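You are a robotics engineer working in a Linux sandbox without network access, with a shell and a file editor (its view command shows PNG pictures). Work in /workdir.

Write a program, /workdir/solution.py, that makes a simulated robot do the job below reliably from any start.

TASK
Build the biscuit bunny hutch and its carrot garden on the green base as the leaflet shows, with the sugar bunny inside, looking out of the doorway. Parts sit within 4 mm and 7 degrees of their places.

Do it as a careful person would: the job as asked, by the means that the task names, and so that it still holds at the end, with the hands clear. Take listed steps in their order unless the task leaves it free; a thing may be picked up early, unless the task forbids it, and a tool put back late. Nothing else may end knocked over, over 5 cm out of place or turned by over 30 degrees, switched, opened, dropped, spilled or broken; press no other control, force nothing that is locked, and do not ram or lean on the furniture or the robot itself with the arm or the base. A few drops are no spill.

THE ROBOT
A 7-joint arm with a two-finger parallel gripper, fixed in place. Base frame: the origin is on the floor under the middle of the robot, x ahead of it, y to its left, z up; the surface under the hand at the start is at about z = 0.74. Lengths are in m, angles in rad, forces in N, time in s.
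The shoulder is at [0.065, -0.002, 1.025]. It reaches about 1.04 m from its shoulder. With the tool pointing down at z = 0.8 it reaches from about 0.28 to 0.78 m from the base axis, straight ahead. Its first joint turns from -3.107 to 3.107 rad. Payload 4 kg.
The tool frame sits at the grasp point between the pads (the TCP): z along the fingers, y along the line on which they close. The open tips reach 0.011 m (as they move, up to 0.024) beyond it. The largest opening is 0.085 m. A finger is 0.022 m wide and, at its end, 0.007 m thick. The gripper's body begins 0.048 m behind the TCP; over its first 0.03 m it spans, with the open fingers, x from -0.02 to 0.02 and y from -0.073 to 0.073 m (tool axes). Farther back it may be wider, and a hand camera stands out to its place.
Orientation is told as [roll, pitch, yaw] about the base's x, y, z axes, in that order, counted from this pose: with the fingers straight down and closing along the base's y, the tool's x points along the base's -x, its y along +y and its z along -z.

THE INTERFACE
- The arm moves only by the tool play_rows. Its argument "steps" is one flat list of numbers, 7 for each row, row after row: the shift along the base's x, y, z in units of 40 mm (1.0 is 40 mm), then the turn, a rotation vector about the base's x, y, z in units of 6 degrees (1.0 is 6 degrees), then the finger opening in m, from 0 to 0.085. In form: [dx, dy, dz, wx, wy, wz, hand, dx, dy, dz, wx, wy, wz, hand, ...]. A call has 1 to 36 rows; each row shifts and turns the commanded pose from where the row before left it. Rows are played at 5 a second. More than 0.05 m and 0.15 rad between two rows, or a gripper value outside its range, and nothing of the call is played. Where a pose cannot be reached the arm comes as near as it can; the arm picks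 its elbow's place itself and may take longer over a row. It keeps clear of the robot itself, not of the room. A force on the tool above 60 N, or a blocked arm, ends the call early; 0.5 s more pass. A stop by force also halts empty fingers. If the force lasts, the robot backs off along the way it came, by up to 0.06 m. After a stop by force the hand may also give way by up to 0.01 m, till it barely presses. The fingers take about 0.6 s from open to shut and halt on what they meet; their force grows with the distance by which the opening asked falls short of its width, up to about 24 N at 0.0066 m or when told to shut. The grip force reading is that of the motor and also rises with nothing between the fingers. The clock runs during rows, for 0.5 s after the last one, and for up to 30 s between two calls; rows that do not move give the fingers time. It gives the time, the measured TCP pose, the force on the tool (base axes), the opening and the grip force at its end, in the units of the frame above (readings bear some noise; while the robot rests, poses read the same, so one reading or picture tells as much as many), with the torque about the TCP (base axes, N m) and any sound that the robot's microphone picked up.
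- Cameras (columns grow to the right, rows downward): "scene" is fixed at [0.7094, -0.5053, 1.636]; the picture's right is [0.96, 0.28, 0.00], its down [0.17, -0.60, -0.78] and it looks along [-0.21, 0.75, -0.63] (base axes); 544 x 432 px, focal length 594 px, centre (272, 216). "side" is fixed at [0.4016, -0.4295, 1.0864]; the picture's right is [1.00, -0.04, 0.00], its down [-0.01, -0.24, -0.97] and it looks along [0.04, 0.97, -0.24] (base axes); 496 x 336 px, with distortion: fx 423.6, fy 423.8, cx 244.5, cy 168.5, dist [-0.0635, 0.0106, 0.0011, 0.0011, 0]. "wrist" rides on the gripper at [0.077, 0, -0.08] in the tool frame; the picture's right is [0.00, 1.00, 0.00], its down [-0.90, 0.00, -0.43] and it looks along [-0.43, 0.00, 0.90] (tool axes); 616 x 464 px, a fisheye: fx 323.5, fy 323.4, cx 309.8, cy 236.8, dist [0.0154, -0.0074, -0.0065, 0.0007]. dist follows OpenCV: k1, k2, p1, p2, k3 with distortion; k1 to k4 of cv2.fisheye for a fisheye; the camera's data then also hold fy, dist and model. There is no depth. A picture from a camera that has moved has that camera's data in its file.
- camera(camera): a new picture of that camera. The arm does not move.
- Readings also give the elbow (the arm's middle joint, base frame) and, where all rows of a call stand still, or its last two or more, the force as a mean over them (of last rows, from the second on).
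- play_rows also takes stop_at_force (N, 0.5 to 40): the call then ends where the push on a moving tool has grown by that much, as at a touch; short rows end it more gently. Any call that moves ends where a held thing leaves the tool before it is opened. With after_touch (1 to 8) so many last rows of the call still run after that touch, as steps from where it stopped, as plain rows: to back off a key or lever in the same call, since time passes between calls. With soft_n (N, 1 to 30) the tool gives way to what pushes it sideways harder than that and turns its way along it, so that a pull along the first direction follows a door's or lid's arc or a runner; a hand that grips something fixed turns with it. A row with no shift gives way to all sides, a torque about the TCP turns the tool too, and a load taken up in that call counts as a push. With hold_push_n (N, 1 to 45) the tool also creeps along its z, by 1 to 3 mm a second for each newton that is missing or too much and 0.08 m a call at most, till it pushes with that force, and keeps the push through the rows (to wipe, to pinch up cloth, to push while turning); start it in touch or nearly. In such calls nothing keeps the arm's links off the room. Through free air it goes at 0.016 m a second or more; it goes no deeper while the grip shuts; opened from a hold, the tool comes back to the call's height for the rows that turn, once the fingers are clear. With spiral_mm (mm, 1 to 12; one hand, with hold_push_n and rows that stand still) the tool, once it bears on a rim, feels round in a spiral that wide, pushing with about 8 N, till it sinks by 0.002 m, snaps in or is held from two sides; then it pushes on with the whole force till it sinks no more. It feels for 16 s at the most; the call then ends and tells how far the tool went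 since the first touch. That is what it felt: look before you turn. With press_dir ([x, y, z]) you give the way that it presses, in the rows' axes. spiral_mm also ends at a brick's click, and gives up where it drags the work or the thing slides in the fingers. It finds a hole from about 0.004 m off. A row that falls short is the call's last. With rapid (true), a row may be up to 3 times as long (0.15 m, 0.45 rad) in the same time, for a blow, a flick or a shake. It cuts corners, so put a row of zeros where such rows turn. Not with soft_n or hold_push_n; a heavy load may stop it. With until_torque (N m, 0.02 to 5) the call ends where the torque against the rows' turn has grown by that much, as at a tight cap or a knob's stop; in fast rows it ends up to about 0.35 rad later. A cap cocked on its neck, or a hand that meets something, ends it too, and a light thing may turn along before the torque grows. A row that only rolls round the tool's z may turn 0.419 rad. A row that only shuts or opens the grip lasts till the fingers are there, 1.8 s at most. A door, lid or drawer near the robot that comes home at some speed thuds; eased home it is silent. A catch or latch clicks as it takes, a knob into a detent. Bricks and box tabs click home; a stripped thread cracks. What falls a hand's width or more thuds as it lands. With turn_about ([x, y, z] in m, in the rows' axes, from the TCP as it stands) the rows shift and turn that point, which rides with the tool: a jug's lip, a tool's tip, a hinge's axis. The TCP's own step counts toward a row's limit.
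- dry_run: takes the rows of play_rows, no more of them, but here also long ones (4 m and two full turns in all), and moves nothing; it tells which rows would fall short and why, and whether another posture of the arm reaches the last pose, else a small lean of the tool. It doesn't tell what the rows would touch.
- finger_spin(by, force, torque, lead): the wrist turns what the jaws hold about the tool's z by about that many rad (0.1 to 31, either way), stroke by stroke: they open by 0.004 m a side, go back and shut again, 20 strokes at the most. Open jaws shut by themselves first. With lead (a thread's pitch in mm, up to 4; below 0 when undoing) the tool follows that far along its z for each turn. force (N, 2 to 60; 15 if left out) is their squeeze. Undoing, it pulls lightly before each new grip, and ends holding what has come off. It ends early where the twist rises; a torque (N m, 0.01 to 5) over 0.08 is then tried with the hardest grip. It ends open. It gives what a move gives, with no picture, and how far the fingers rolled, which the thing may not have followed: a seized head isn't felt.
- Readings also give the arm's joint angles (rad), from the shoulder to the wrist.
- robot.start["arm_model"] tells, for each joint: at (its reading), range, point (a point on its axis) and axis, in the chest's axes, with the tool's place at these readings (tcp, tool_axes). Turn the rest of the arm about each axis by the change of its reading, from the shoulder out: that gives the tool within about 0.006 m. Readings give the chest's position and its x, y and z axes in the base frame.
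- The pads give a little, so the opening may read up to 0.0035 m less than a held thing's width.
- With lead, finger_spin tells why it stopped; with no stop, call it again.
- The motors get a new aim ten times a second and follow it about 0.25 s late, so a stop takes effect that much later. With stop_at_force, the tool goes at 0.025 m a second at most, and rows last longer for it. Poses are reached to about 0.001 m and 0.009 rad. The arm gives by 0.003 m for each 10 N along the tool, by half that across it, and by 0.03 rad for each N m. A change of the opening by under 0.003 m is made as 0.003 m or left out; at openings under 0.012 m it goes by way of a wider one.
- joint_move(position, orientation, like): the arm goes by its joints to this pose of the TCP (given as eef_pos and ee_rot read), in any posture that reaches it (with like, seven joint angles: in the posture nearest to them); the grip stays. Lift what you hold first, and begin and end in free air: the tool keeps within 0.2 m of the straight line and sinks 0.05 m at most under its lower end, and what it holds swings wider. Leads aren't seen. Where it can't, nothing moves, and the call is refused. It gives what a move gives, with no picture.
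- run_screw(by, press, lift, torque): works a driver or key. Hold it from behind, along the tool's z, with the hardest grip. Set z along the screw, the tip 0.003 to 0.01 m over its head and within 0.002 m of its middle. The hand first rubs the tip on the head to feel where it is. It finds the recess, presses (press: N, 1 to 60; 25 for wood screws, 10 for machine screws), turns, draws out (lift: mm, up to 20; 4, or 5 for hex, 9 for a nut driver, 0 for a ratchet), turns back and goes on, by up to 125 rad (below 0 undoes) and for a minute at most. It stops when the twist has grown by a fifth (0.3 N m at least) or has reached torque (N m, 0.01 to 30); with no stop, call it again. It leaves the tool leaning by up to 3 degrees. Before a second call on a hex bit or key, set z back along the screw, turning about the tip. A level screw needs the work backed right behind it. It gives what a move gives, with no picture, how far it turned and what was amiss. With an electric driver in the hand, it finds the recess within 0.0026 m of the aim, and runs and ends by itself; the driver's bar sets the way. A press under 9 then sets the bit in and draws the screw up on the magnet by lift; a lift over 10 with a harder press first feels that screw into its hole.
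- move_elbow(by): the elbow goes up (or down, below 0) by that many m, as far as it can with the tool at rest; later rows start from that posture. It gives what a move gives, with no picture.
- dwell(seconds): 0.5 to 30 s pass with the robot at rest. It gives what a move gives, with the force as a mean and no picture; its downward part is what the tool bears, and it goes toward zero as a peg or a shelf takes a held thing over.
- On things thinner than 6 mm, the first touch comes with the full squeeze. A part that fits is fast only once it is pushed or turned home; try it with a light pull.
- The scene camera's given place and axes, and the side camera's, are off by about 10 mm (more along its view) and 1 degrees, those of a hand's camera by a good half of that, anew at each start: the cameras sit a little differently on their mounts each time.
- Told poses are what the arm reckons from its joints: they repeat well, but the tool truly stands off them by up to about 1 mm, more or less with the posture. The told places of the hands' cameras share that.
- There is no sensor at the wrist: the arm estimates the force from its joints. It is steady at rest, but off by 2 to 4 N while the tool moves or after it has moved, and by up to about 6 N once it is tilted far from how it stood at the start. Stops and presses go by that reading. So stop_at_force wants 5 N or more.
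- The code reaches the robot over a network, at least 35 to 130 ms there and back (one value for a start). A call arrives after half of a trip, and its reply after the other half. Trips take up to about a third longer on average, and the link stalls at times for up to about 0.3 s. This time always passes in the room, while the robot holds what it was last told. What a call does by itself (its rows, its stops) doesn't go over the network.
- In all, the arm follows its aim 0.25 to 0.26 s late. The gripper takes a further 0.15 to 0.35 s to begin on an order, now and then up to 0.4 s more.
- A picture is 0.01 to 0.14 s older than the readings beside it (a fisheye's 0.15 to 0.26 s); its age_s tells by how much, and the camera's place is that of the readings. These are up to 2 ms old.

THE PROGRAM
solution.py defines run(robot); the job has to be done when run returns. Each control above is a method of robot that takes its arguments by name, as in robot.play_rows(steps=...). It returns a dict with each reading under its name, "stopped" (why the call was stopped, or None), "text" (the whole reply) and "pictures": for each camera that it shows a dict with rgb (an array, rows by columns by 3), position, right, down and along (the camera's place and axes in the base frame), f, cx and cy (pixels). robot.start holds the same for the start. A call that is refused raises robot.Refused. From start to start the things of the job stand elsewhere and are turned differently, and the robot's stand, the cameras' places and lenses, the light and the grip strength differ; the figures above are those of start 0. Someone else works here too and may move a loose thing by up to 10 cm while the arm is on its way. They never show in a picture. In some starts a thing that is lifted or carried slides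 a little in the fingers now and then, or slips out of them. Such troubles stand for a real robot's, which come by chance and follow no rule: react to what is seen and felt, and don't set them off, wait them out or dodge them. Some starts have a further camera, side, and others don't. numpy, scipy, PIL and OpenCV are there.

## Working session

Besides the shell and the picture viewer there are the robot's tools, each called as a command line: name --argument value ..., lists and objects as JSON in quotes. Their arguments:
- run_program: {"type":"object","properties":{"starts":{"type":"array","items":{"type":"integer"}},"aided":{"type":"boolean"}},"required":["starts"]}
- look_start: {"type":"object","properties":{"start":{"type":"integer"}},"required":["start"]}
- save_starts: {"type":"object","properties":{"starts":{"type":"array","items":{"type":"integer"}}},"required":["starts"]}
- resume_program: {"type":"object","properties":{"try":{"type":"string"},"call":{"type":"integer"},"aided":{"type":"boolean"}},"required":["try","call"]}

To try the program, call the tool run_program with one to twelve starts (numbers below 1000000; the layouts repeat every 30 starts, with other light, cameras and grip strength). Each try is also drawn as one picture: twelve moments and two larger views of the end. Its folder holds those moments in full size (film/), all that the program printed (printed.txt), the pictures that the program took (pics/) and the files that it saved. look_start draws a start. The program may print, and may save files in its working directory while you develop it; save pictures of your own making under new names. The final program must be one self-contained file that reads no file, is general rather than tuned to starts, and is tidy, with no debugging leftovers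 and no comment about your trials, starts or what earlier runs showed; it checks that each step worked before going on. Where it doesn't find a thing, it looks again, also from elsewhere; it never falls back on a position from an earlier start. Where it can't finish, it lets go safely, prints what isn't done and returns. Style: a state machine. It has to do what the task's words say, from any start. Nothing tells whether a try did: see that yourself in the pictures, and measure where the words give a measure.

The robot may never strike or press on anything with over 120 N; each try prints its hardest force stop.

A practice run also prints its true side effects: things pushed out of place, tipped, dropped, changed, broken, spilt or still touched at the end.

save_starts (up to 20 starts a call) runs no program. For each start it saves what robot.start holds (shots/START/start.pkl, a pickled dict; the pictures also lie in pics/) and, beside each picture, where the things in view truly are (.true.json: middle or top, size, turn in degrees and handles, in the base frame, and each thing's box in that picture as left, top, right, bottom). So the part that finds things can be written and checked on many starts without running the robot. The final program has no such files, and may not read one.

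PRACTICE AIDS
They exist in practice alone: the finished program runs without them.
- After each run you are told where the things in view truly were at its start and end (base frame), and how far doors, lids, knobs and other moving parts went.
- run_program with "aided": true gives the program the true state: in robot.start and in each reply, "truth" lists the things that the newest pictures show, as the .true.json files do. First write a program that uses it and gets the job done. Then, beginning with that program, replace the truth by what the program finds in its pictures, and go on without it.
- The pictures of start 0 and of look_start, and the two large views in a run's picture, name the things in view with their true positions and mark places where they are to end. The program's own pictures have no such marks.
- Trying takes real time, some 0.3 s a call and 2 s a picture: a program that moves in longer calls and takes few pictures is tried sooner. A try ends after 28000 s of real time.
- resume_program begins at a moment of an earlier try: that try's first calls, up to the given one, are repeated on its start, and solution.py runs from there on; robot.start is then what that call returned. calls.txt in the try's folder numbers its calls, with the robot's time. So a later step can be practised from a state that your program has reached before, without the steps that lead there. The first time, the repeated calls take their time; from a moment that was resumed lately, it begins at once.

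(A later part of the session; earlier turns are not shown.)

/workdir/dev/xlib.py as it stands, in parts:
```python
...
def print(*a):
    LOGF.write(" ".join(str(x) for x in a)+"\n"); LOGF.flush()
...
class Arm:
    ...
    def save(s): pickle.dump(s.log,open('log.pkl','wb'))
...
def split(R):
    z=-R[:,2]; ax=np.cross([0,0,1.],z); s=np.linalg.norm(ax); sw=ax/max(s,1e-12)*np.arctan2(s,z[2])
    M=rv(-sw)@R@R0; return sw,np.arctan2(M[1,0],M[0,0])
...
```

```bash
cd /workdir; wc -l solution.py; md5sum solution.py; ls runs/026_start316; ls runs/026_start316/film; cat runs/026_start316/printed.txt; ls runs/026_start316/pics | grep png | sort -n | tr '\n' ' '
```

```text
2396 solution.py
1a4edf07d260fafa6b64ddd4d713e016  solution.py
calls.txt
film
film.png
pics
printed.txt
solution.py
00_0s.png
01_49s.png
02_142s.png
03_228s.png
04_356s.png
05_558s.png
06_850s.png
07_1054s.png
08_1304s.png
09_1615s.png
10_2213s.png
11_2583s.png
Giving up: there is no sugar fence to be had.
Not in place: a fence
000_scene.png 000_side.png 000_wrist.png 001_scene.png 003_wrist.png 005_wrist.png 008_wrist.png 010_wrist.png 013_wrist.png 015_wrist.png 018_wrist.png 020_wrist.png 023_wrist.png 025_wrist.png 028_wrist.png 030_wrist.png 033_wrist.png 037_wrist.png 040_wrist.png 043_wrist.png 045_wrist.png 050_wrist.png 064_wrist.png 071_wrist.png 075_wrist.png 077_wrist.png 081_wrist.png 098_wrist.png 110_wrist.png 112_wrist.png 116_wrist.png 119_wrist.png 131_wrist.png 138_wrist.png 141_wrist.png 144_wrist.png 148_wrist.png 160_wrist.png 168_wrist.png 170_wrist.png 173_wrist.png 177_wrist.png 189_wrist.png 194_wrist.png 197_wrist.png 200_wrist.png 202_wrist.png 205_wrist.png 207_wrist.png 210_wrist.png 219_wrist.png 227_wrist.png 231_wrist.png 233_wrist.png 236_wrist.png 247_wrist.png 253_wrist.png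 257_wrist.png 259_wrist.png 262_wrist.png 274_wrist.png 282_wrist.png 286_wrist.png 288_wrist.png 291_wrist.png 303_wrist.png 311_wrist.png 315_wrist.png 319_wrist.png 331_wrist.png 339_wrist.png 342_wrist.png 346_wrist.png 357_wrist.png 366_wrist.png 369_wrist.png 372_wrist.png 383_wrist.png 391_wrist.png 394_wrist.png 397_wrist.png 409_wrist.png 415_wrist.png 417_wrist.png 419_wrist.png 421_wrist.png 424_wrist.png 426_wrist.png 428_wrist.png 430_wrist.png 432_wrist.png 434_wrist.png 436_wrist.png 438_wrist.png 441_wrist.png 444_wrist.png 446_wrist.png 448_wrist.png 450_wrist.png 452_wrist.png 455_wrist.png 467_wrist.png 474_wrist.png 476_wrist.png 479_wrist.png 484_wrist.png 499_wrist.png 501_wrist.png 503_wrist.png 505_wrist.png 508_wrist.png 510_wrist.png 512_wrist.png 514_wrist.png 516_wrist.png 518_wrist.png 520_wrist.png 522_wrist.png 525_wrist.png 527_wrist.png 529_wrist.png 532_wrist.png 534_wrist.png 536_wrist.png 538_wrist.png 541_wrist.png 560_wrist.png 562_wrist.png 564_wrist.png 566_wrist.png 568_wrist.png 570_wrist.png 573_wrist.png 575_wrist.png 577_wrist.png 579_wrist.png 581_wrist.png 583_wrist.png 586_wrist.png 588_wrist.png 590_wrist.png 592_wrist.png 595_wrist.png 597_wrist.png 599_wrist.png 601_wrist.png 603_wrist.png 605_wrist.png 607_wrist.png 609_wrist.png 611_wrist.png 613_wrist.png 615_wrist.png 617_wrist.png 620_wrist.png 622_wrist.png 625_wrist.png 627_wrist.png 629_wrist.png 631_wrist.png 633_wrist.png 635_wrist.png 637_wrist.png 639_wrist.png 641_wrist.png 643_wrist.png 645_wrist.png 647_wrist.png 649_wrist.png 652_wrist.png 655_wrist.png 657_wrist.png 659_wrist.png 661_wrist.png 663_wrist.png 665_wrist.png 667_wrist.png 669_wrist.png 671_wrist.png 673_wrist.png 676_wrist.png 678_wrist.png 680_wrist.png 682_wrist.png 684_wrist.png 686_wrist.png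 689_wrist.png 691_wrist.png 693_wrist.png 695_wrist.png 697_wrist.png 699_wrist.png 702_wrist.png 704_wrist.png 706_wrist.png 708_wrist.png 710_wrist.png 712_wrist.png 714_wrist.png 716_wrist.png 718_wrist.png 720_wrist.png 723_wrist.png 725_wrist.png 727_wrist.png 729_wrist.png 732_wrist.png 734_wrist.png 736_wrist.png 738_wrist.png 740_wrist.png 742_wrist.png 744_wrist.png 746_wrist.png 748_wrist.png 750_wrist.png 752_wrist.png 754_wrist.png 757_wrist.png 759_wrist.png 761_wrist.png 763_wrist.png 766_wrist.png 768_wrist.png 770_wrist.png 772_wrist.png 774_wrist.png 776_wrist.png 778_wrist.png 780_wrist.png 782_wrist.png 784_wrist.png 786_wrist.png 788_wrist.png 791_wrist.png 793_wrist.png 795_wrist.png 797_wrist.png 800_wrist.png 802_wrist.png 804_wrist.png 806_wrist.png 808_wrist.png 810_wrist.png 812_wrist.png 814_wrist.png 816_wrist.png 818_wrist.png 820_wrist.png 822_wrist.png 825_wrist.png 827_wrist.png 829_wrist.png 831_wrist.png 833_wrist.png 836_wrist.png 838_wrist.png 840_wrist.png 842_wrist.png 844_wrist.png 846_wrist.png 848_wrist.png 850_wrist.png 852_wrist.png 854_wrist.png 856_wrist.png 859_wrist.png 861_wrist.png 863_wrist.png 865_wrist.png 867_wrist.png 869_wrist.png 871_wrist.png 874_wrist.png 876_wrist.png 878_wrist.png 880_wrist.png 882_wrist.png 884_wrist.png 886_wrist.png 888_wrist.png 890_wrist.png 893_wrist.png 895_wrist.png 897_wrist.png 899_wrist.png 901_wrist.png 903_wrist.png 905_wrist.png 907_wrist.png 909_wrist.png 911_wrist.png 914_wrist.png 916_wrist.png 918_wrist.png 920_wrist.png 922_wrist.png 924_wrist.png 927_wrist.png 929_wrist.png 931_wrist.png 933_wrist.png 935_wrist.png 937_wrist.png 939_wrist.png 941_wrist.png 943_wrist.png 945_wrist.png 947_wrist.png 949_wrist.png 951_wrist.png 953_wrist.png 955_wrist.png 958_wrist.png 961_wrist.png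 963_wrist.png 965_wrist.png 967_wrist.png 969_wrist.png 971_wrist.png 973_wrist.png 975_wrist.png 977_wrist.png 979_wrist.png 981_wrist.png 983_wrist.png 985_wrist.png 987_wrist.png 989_wrist.png 991_wrist.png 994_wrist.png 996_wrist.png 998_wrist.png 1001_wrist.png 1003_wrist.png 1005_wrist.png 1007_wrist.png 1009_wrist.png 1011_wrist.png 1013_wrist.png 1015_wrist.png 1017_wrist.png 1019_wrist.png 1021_wrist.png 1023_wrist.png 1025_wrist.png 1028_wrist.png 1030_wrist.png 1032_wrist.png 1034_wrist.png 1036_wrist.png 1038_wrist.png 1040_wrist.png 1043_wrist.png 1045_wrist.png 1047_wrist.png 1049_wrist.png 1051_wrist.png 1053_wrist.png 1055_wrist.png 1057_wrist.png 1059_wrist.png 1062_wrist.png 1064_wrist.png 1066_wrist.png 1068_wrist.png 1070_wrist.png 1072_wrist.png 1074_wrist.png 1076_wrist.png 1078_wrist.png 1080_wrist.png 1082_wrist.png 1084_wrist.png 1086_wrist.png 1088_wrist.png 1090_wrist.png 1092_wrist.png 1096_wrist.png 1098_wrist.png 1100_wrist.png 1102_wrist.png 1104_wrist.png 1106_wrist.png 1108_wrist.png 1110_wrist.png 1112_wrist.png 1114_wrist.png 1116_wrist.png 1118_wrist.png 1120_wrist.png 1122_wrist.png 1124_wrist.png 1126_wrist.png 1129_wrist.png 1131_wrist.png 1133_wrist.png 1135_wrist.png 1137_wrist.png 1139_wrist.png 1142_wrist.png 1144_wrist.png 1146_wrist.png 1148_wrist.png 1150_wrist.png 1152_wrist.png 1154_wrist.png 1156_wrist.png 1158_wrist.png 1160_wrist.png 1163_wrist.png 1165_wrist.png 1167_wrist.png 1169_wrist.png 1171_wrist.png 1173_wrist.png 1175_wrist.png 1177_wrist.png 1179_wrist.png 1181_wrist.png 1183_wrist.png 1185_wrist.png 1187_wrist.png 1189_wrist.png 1191_wrist.png 1193_wrist.png 1196_wrist.png 1199_wrist.png 1201_wrist.png 1203_wrist.png 1205_wrist.png 1207_wrist.png 1209_wrist.png 1211_wrist.png 1213_wrist.png 1215_wrist.png 1217_wrist.png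 1219_wrist.png 1221_wrist.png 1223_wrist.png 1225_wrist.png 1227_wrist.png 1230_wrist.png 1232_wrist.png 1234_wrist.png 1236_wrist.png 1238_wrist.png 1240_wrist.png 1242_wrist.png 1244_wrist.png 1246_wrist.png 1248_wrist.png 1250_wrist.png 1253_wrist.png 1255_wrist.png 1257_wrist.png 1259_wrist.png 1261_wrist.png 1264_wrist.png 1266_wrist.png 1268_wrist.png 1270_wrist.png 1272_wrist.png 1274_wrist.png 1276_wrist.png 1278_wrist.png 1280_wrist.png 1282_wrist.png 1284_wrist.png 1286_wrist.png 1288_wrist.png 1290_wrist.png 1292_wrist.png 1294_wrist.png 1297_wrist.png 1299_wrist.png 1301_wrist.png 1303_wrist.png 
```

```bash
cd /workdir; wc -l runs/026_start316/calls.txt; cut -c1-170 runs/026_start316/calls.txt | sed -n 395,520p
```

```text
1233 runs/026_start316/calls.txt
395 684.7 s camera
396 688.2 s play_rows
397 688.3 s camera
398 692.6 s play_rows
399 692.6 s camera
400 696.3 s play_rows
401 696.4 s camera
402 706.5 s play_rows
403 706.6 s camera
404 710.6 s play_rows
405 710.7 s camera
406 712.9 s play_rows
407 716.8 s play_rows
408 716.9 s camera
409 718.0 s play_rows
410 719.0 s play_rows
411 720.0 s play_rows
412 722.5 s play_rows
413 723.4 s play_rows
414 724.4 s play_rows
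415 725.4 s play_rows
416 727.2 s play_rows
417 729.4 s play_rows
418 736.6 s play_rows
419 736.7 s camera
420 737.7 s play_rows
421 738.7 s play_rows
422 739.6 s play_rows
423 742.3 s play_rows
424 743.9 s play_rows
425 745.3 s play_rows
426 745.4 s camera
427 747.4 s play_rows
428 747.5 s camera
429 751.2 s play_rows
430 753.4 s play_rows
431 753.5 s camera
432 755.8 s play_rows
433 763.7 s play_rows
434 764.4 s play_rows
435 764.5 s camera
436 765.6 s play_rows
437 766.6 s play_rows
438 767.6 s play_rows
439 770.0 s play_rows
440 771.7 s play_rows
441 772.7 s play_rows
442 773.9 s play_rows
443 774.9 s play_rows
444 776.7 s play_rows
445 778.7 s play_rows
446 783.1 s play_rows
447 785.5 s play_rows
448 790.1 s play_rows
449 792.3 s play_rows
450 792.5 s camera
451 794.9 s play_rows
452 795.0 s camera
453 798.4 s play_rows
454 798.5 s camera
455 802.1 s play_rows
456 802.2 s camera
457 806.2 s play_rows
458 806.3 s camera
459 808.9 s play_rows
460 809.0 s camera
461 811.8 s play_rows
462 811.9 s camera
463 815.3 s play_rows
464 815.5 s camera
465 819.5 s play_rows
466 819.6 s camera
467 823.0 s play_rows
468 823.1 s camera
469 825.9 s play_rows
470 826.0 s camera
471 828.8 s play_rows
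472 828.9 s camera
473 836.8 s play_rows
474 838.4 s play_rows
475 838.5 s camera
476 842.1 s play_rows
477 842.2 s camera
478 846.5 s play_rows
479 846.6 s camera
480 850.3 s play_rows
481 850.4 s camera
482 869.1 s play_rows
483 869.2 s camera
484 876.1 s play_rows
485 876.3 s camera
486 880.2 s play_rows
487 880.3 s camera
488 883.1 s play_rows
489 889.4 s play_rows
490 889.5 s camera
491 890.6 s play_rows
492 891.6 s play_rows
493 892.5 s play_rows
494 894.9 s play_rows
495 895.9 s play_rows
496 896.9 s play_rows
497 897.8 s play_rows
498 899.6 s play_rows
499 900.6 s play_rows
500 901.6 s play_rows
501 902.6 s play_rows
502 904.2 s play_rows
503 906.3 s play_rows
504 913.7 s play_rows
505 916.1 s play_rows
506 924.0 s play_rows
507 925.7 s play_rows
508 925.8 s camera
509 928.4 s play_rows
510 928.5 s camera
511 931.7 s play_rows
512 931.8 s camera
513 935.2 s play_rows
514 935.3 s camera
515 939.3 s play_rows
516 939.4 s camera
517 942.0 s play_rows
518 942.1 s camera
519 944.8 s play_rows
520 944.8 s camera
```

```bash
cd /workdir; export OMP_NUM_THREADS=1; python3 - <<'E'
from PIL import Image, ImageDraw
import os
d='runs/026_start316/pics/'
ns=[383,391,394,397,409,415,450,452,455,467,474,476,479,484,499,532,534,536,538,541]
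W,H=400,301
im=Image.new('RGB',(W*5,H*4))
for i,n in enumerate(ns):
    p=Image.open(d+f'{n:03d}_wrist.png').convert('RGB').resize((W,H))
    ImageDraw.Draw(p).text((5,5),str(n),fill=(255,0,0))
    im.paste(p,((i%5)*W,(i//5)*H))
im.save('/tmp/m316.png')
E
```

```text
(no output)
```

View /tmp/m316.png

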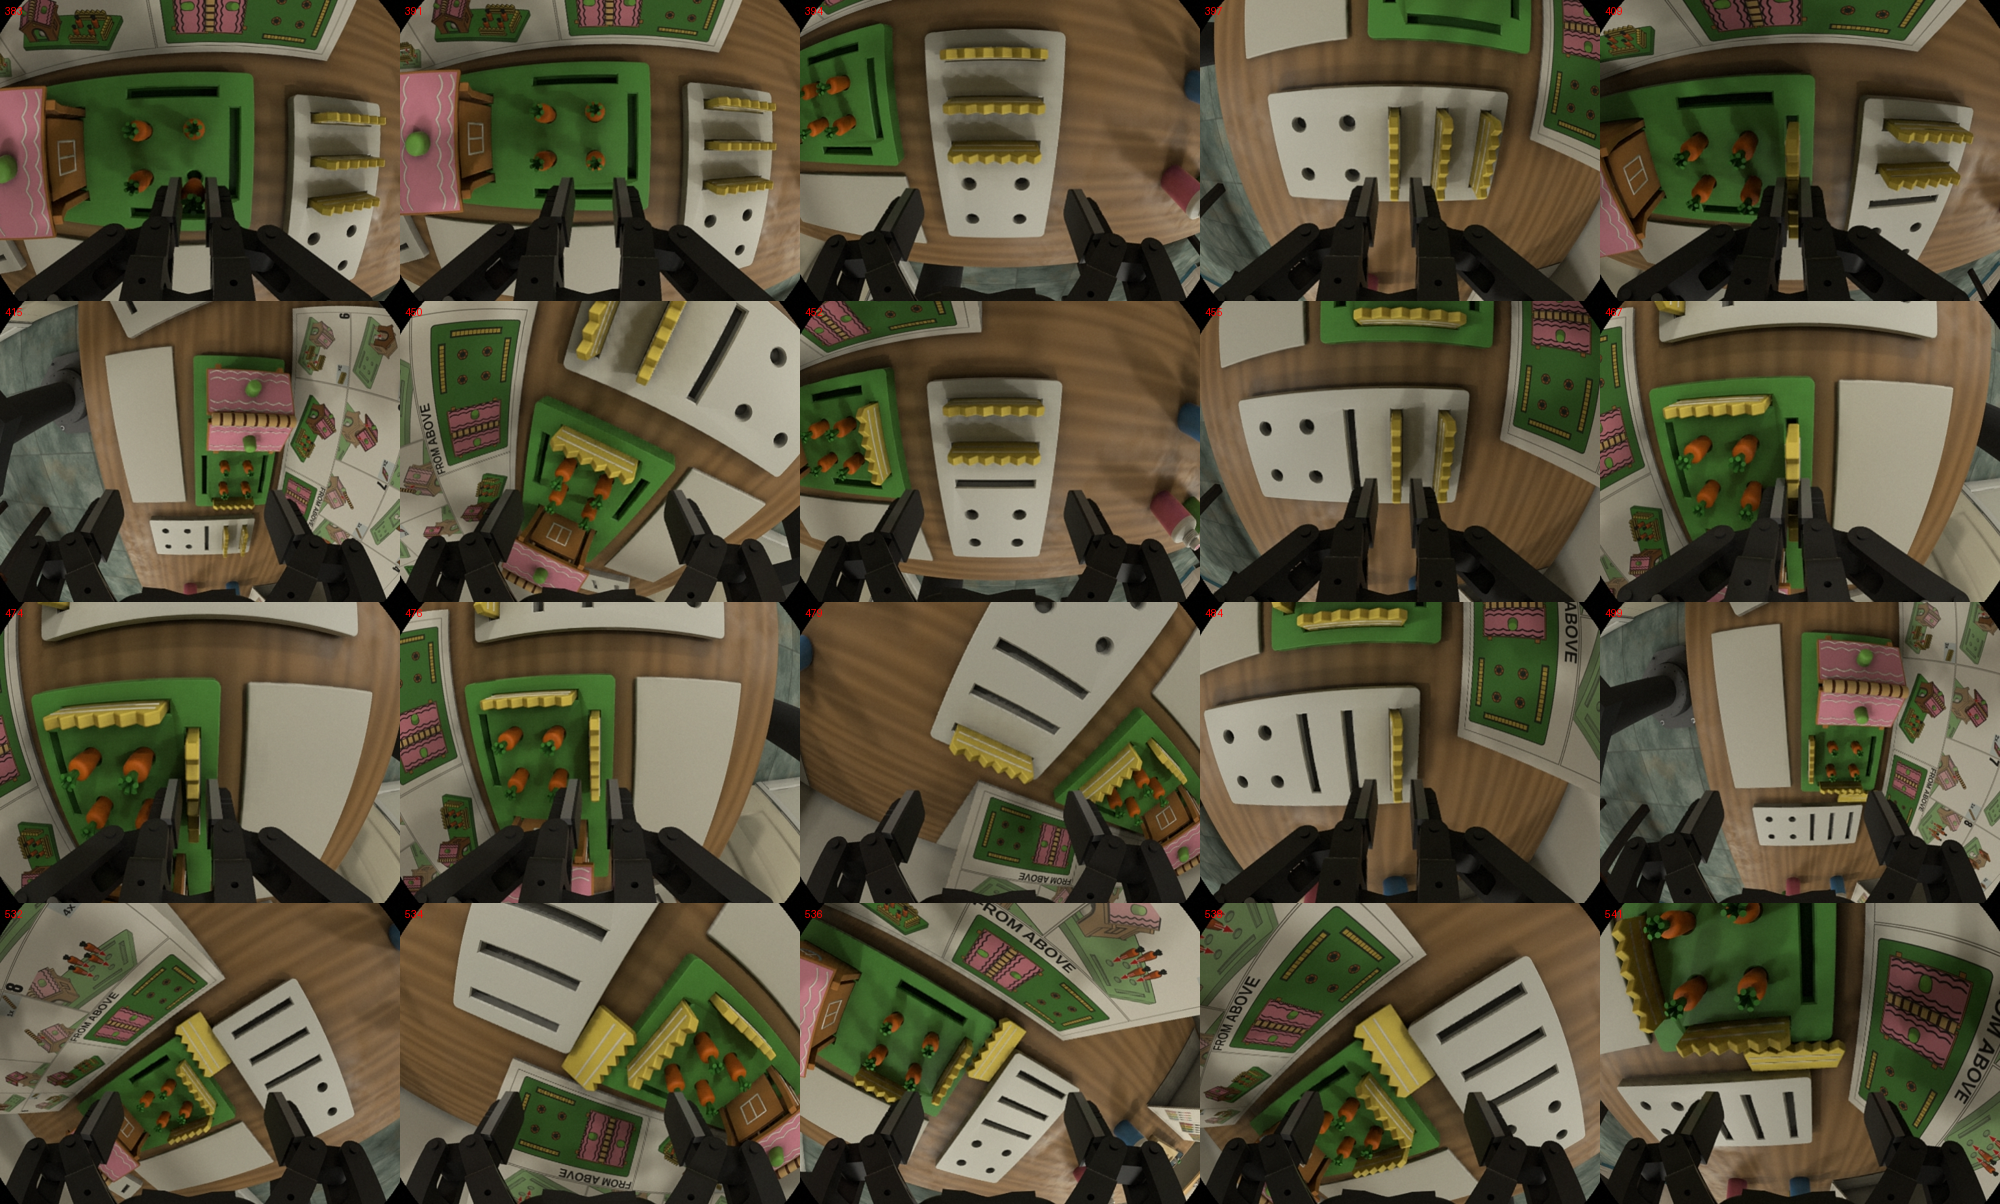

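```bash
cd /workdir; export OMP_NUM_THREADS=1; python3 - <<'E'
from PIL import Image, ImageDraw
import os
d='runs/026_start316/pics/'
ns=[541,560,562,564,566,568,570,573,575,577,579,581]
W,H=500,377
im=Image.new('RGB',(W*4,H*3))
for i,n in enumerate(ns):
    p=Image.open(d+f'{n:03d}_wrist.png').convert('RGB').resize((W,H))
    ImageDraw.Draw(p).text((5,5),str(n),fill=(255,0,0))
    im.paste(p,((i%4)*W,(i//4)*H))
im.save('/tmp/m316b.png')
E
awk 'NR>=540 && NR<=600' runs/026_start316/calls.txt | tr '\n' ';'
```

```text
540 1000.9 s play_rows;541 1001.0 s camera;542 1003.4 s play_rows;543 1003.5 s camera;544 1006.7 s play_rows;545 1006.8 s camera;546 1010.2 s play_rows;547 1010.3 s camera;548 1014.3 s play_rows;549 1014.4 s camera;550 1017.0 s play_rows;551 1017.1 s camera;552 1019.7 s play_rows;553 1019.8 s camera;554 1023.0 s play_rows;555 1023.1 s camera;556 1027.1 s play_rows;557 1027.2 s camera;558 1030.6 s play_rows;559 1030.7 s camera;560 1033.7 s play_rows;561 1033.7 s camera;562 1036.6 s play_rows;563 1036.7 s camera;564 1044.6 s play_rows;565 1046.3 s play_rows;566 1046.4 s camera;567 1049.7 s play_rows;568 1049.8 s camera;569 1054.3 s play_rows;570 1054.4 s camera;571 1059.7 s play_rows;572 1059.7 s camera;573 1075.9 s play_rows;574 1076.0 s camera;575 1078.4 s play_rows;576 1078.5 s camera;577 1081.9 s play_rows;578 1081.9 s camera;579 1085.6 s play_rows;580 1085.7 s camera;581 1089.7 s play_rows;582 1089.8 s camera;583 1092.4 s play_rows;584 1092.5 s camera;585 1095.3 s play_rows;586 1095.4 s camera;587 1098.8 s play_rows;588 1098.8 s camera;589 1102.8 s play_rows;590 1102.9 s camera;591 1106.3 s play_rows;592 1106.4 s camera;593 1109.2 s play_rows;594 1109.2 s camera;595 1112.0 s play_rows;596 1112.1 s camera;597 1120.2 s play_rows;598 1121.7 s play_rows;599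 1121.8 s camera;600 1125.1 s play_rows;
```

View /tmp/m316b.png

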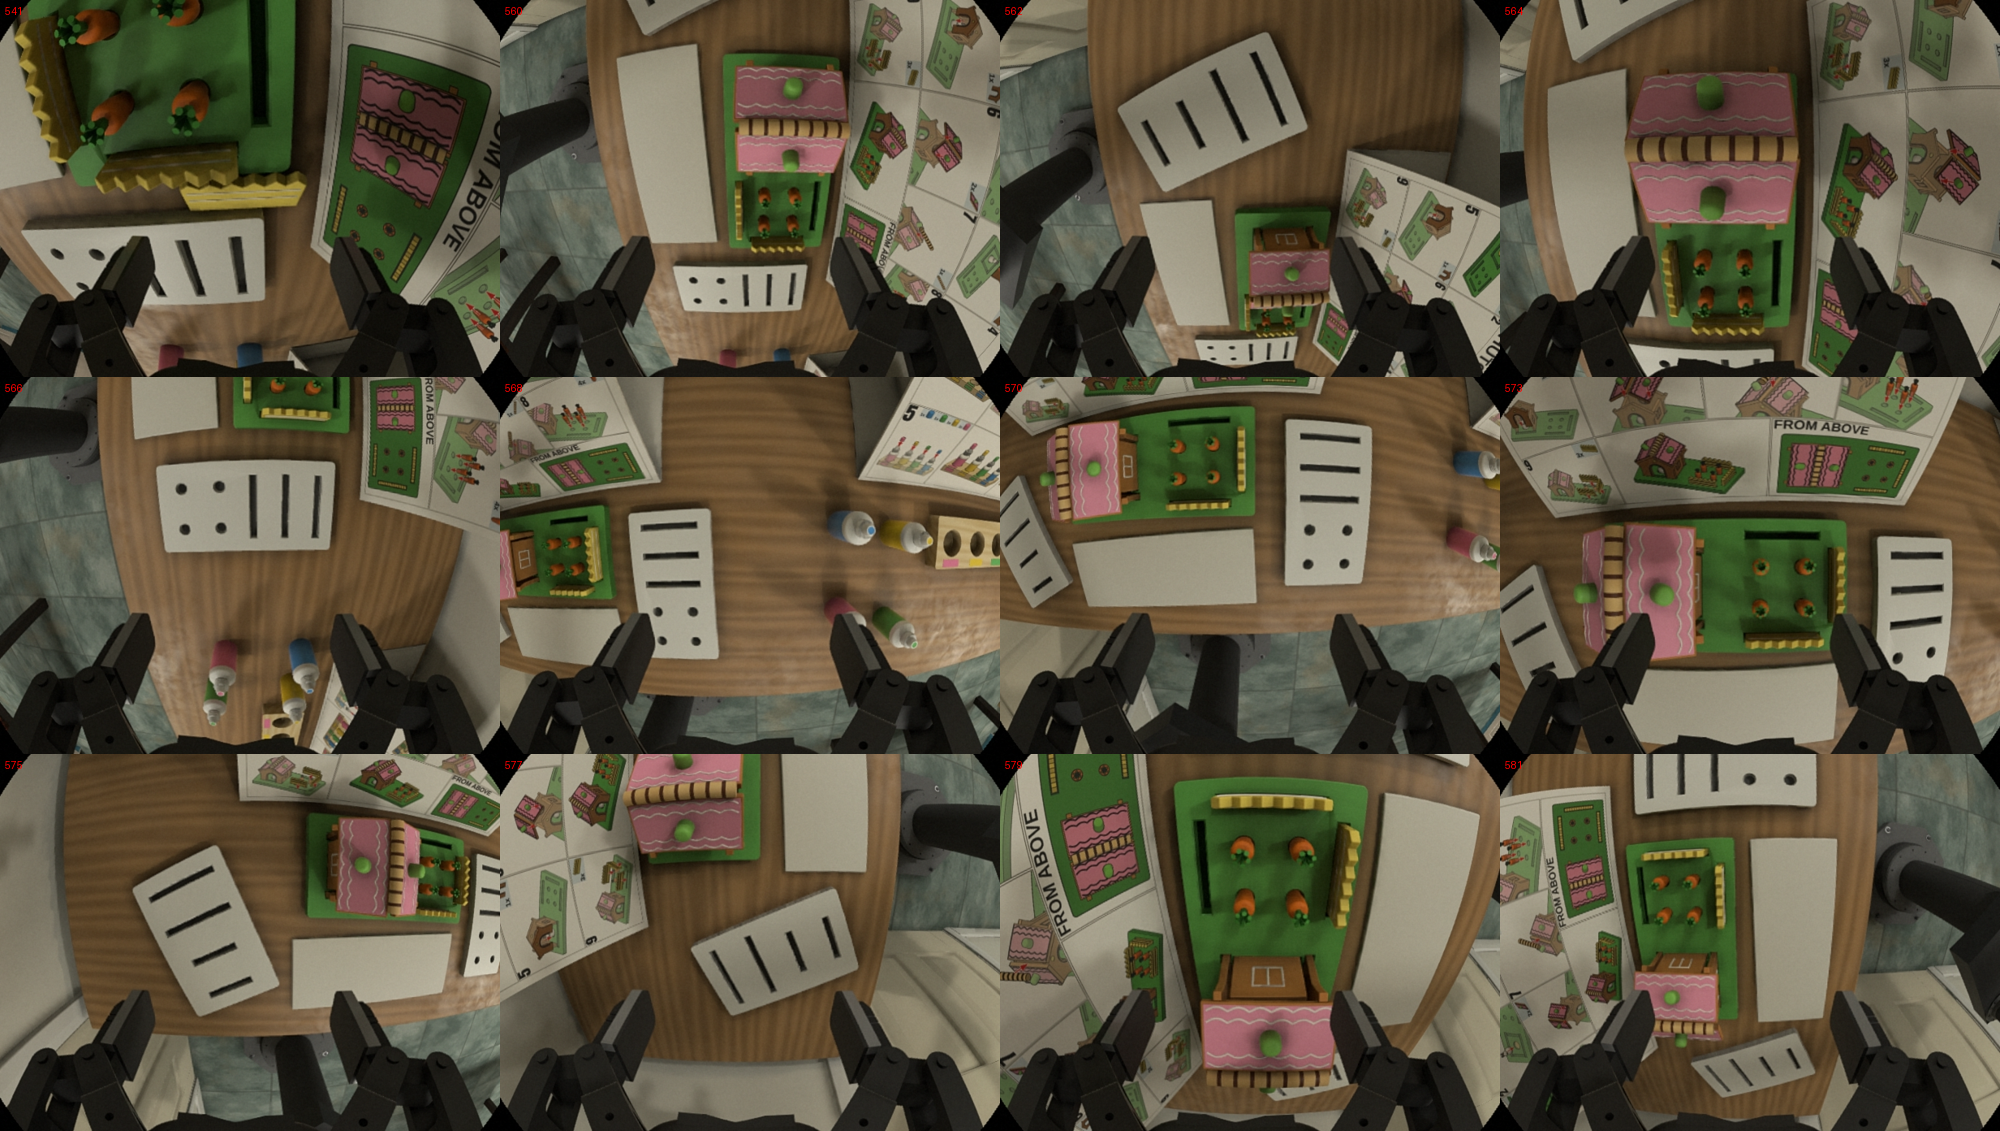

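View /workdir/runs/026_start316/film/07_1054s.png

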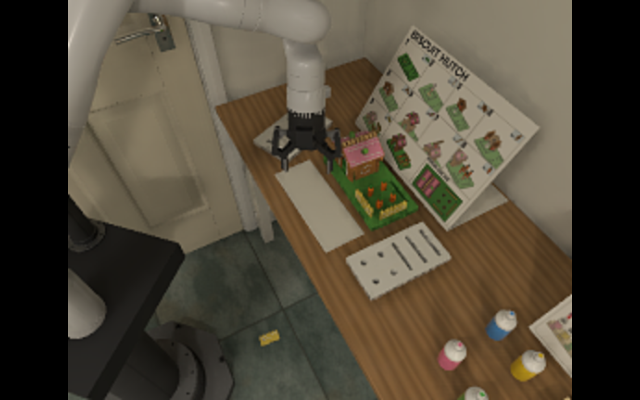

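```bash
cd /workdir; python3 - <<'E'
import os,re
d='runs/026_start316/'
pics=sorted([int(f.split('_')[0]) for f in os.listdir(d+'pics') if f.endswith('.png') and not f.startswith('000')])
calls=[l.split() for l in open(d+'calls.txt')]
print(calls[:3])
cams=[(c[0],c[1]) for c in calls if c[-1]=='camera']
print(len(pics),len(cams))
for p,c in zip(pics,cams):
    if 476<=p<=564: print(p,c)
E
cat build.sh; ls src; wc -l src/*
```

```text
[['1', '0.1', 's', 'camera'], ['2', '3.1', 's', 'play_rows'], ['3', '3.2', 's', 'camera']]
475 475
476 ('428', '747.5')
479 ('431', '753.5')
484 ('435', '764.5')
499 ('450', '792.5')
501 ('452', '795.0')
503 ('454', '798.5')
505 ('456', '802.2')
508 ('458', '806.3')
510 ('460', '809.0')
512 ('462', '811.9')
514 ('464', '815.5')
516 ('466', '819.6')
518 ('468', '823.1')
520 ('470', '826.0')
522 ('472', '828.9')
525 ('475', '838.5')
527 ('477', '842.2')
529 ('479', '846.6')
532 ('481', '850.4')
534 ('483', '869.2')
536 ('485', '876.3')
538 ('487', '880.3')
541 ('490', '889.5')
560 ('508', '925.8')
562 ('510', '928.5')
564 ('512', '931.8')
#!/bin/sh
cd /workdir
if [ "$1" = final ]; then cat src/[a-y]_*.py | grep -v '#DEV$' > solution.py; else cat src/[a-y]_*.py dev/wrap.py | sed -e "s/^_LIMIT = 99/_LIMIT = ${1:-99}/" -e "s/^_DROP = {}/_DROP = dict(${2:-})/" > solution.py; fi
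python -c "import ast;ast.parse(open('/workdir/solution.py').read())" && wc -l solution.py
a_geometry.py
b_models.py
c_vision.py
d_search.py
e_parts.py
f_arm.py
g_kit.py
h_planner.py
i_job.py
   256 src/a_geometry.py
   114 src/b_models.py
   308 src/c_vision.py
    51 src/d_search.py
   409 src/e_parts.py
   189 src/f_arm.py
   353 src/g_kit.py
   290 src/h_planner.py
   438 src/i_job.py
  2408 total
```

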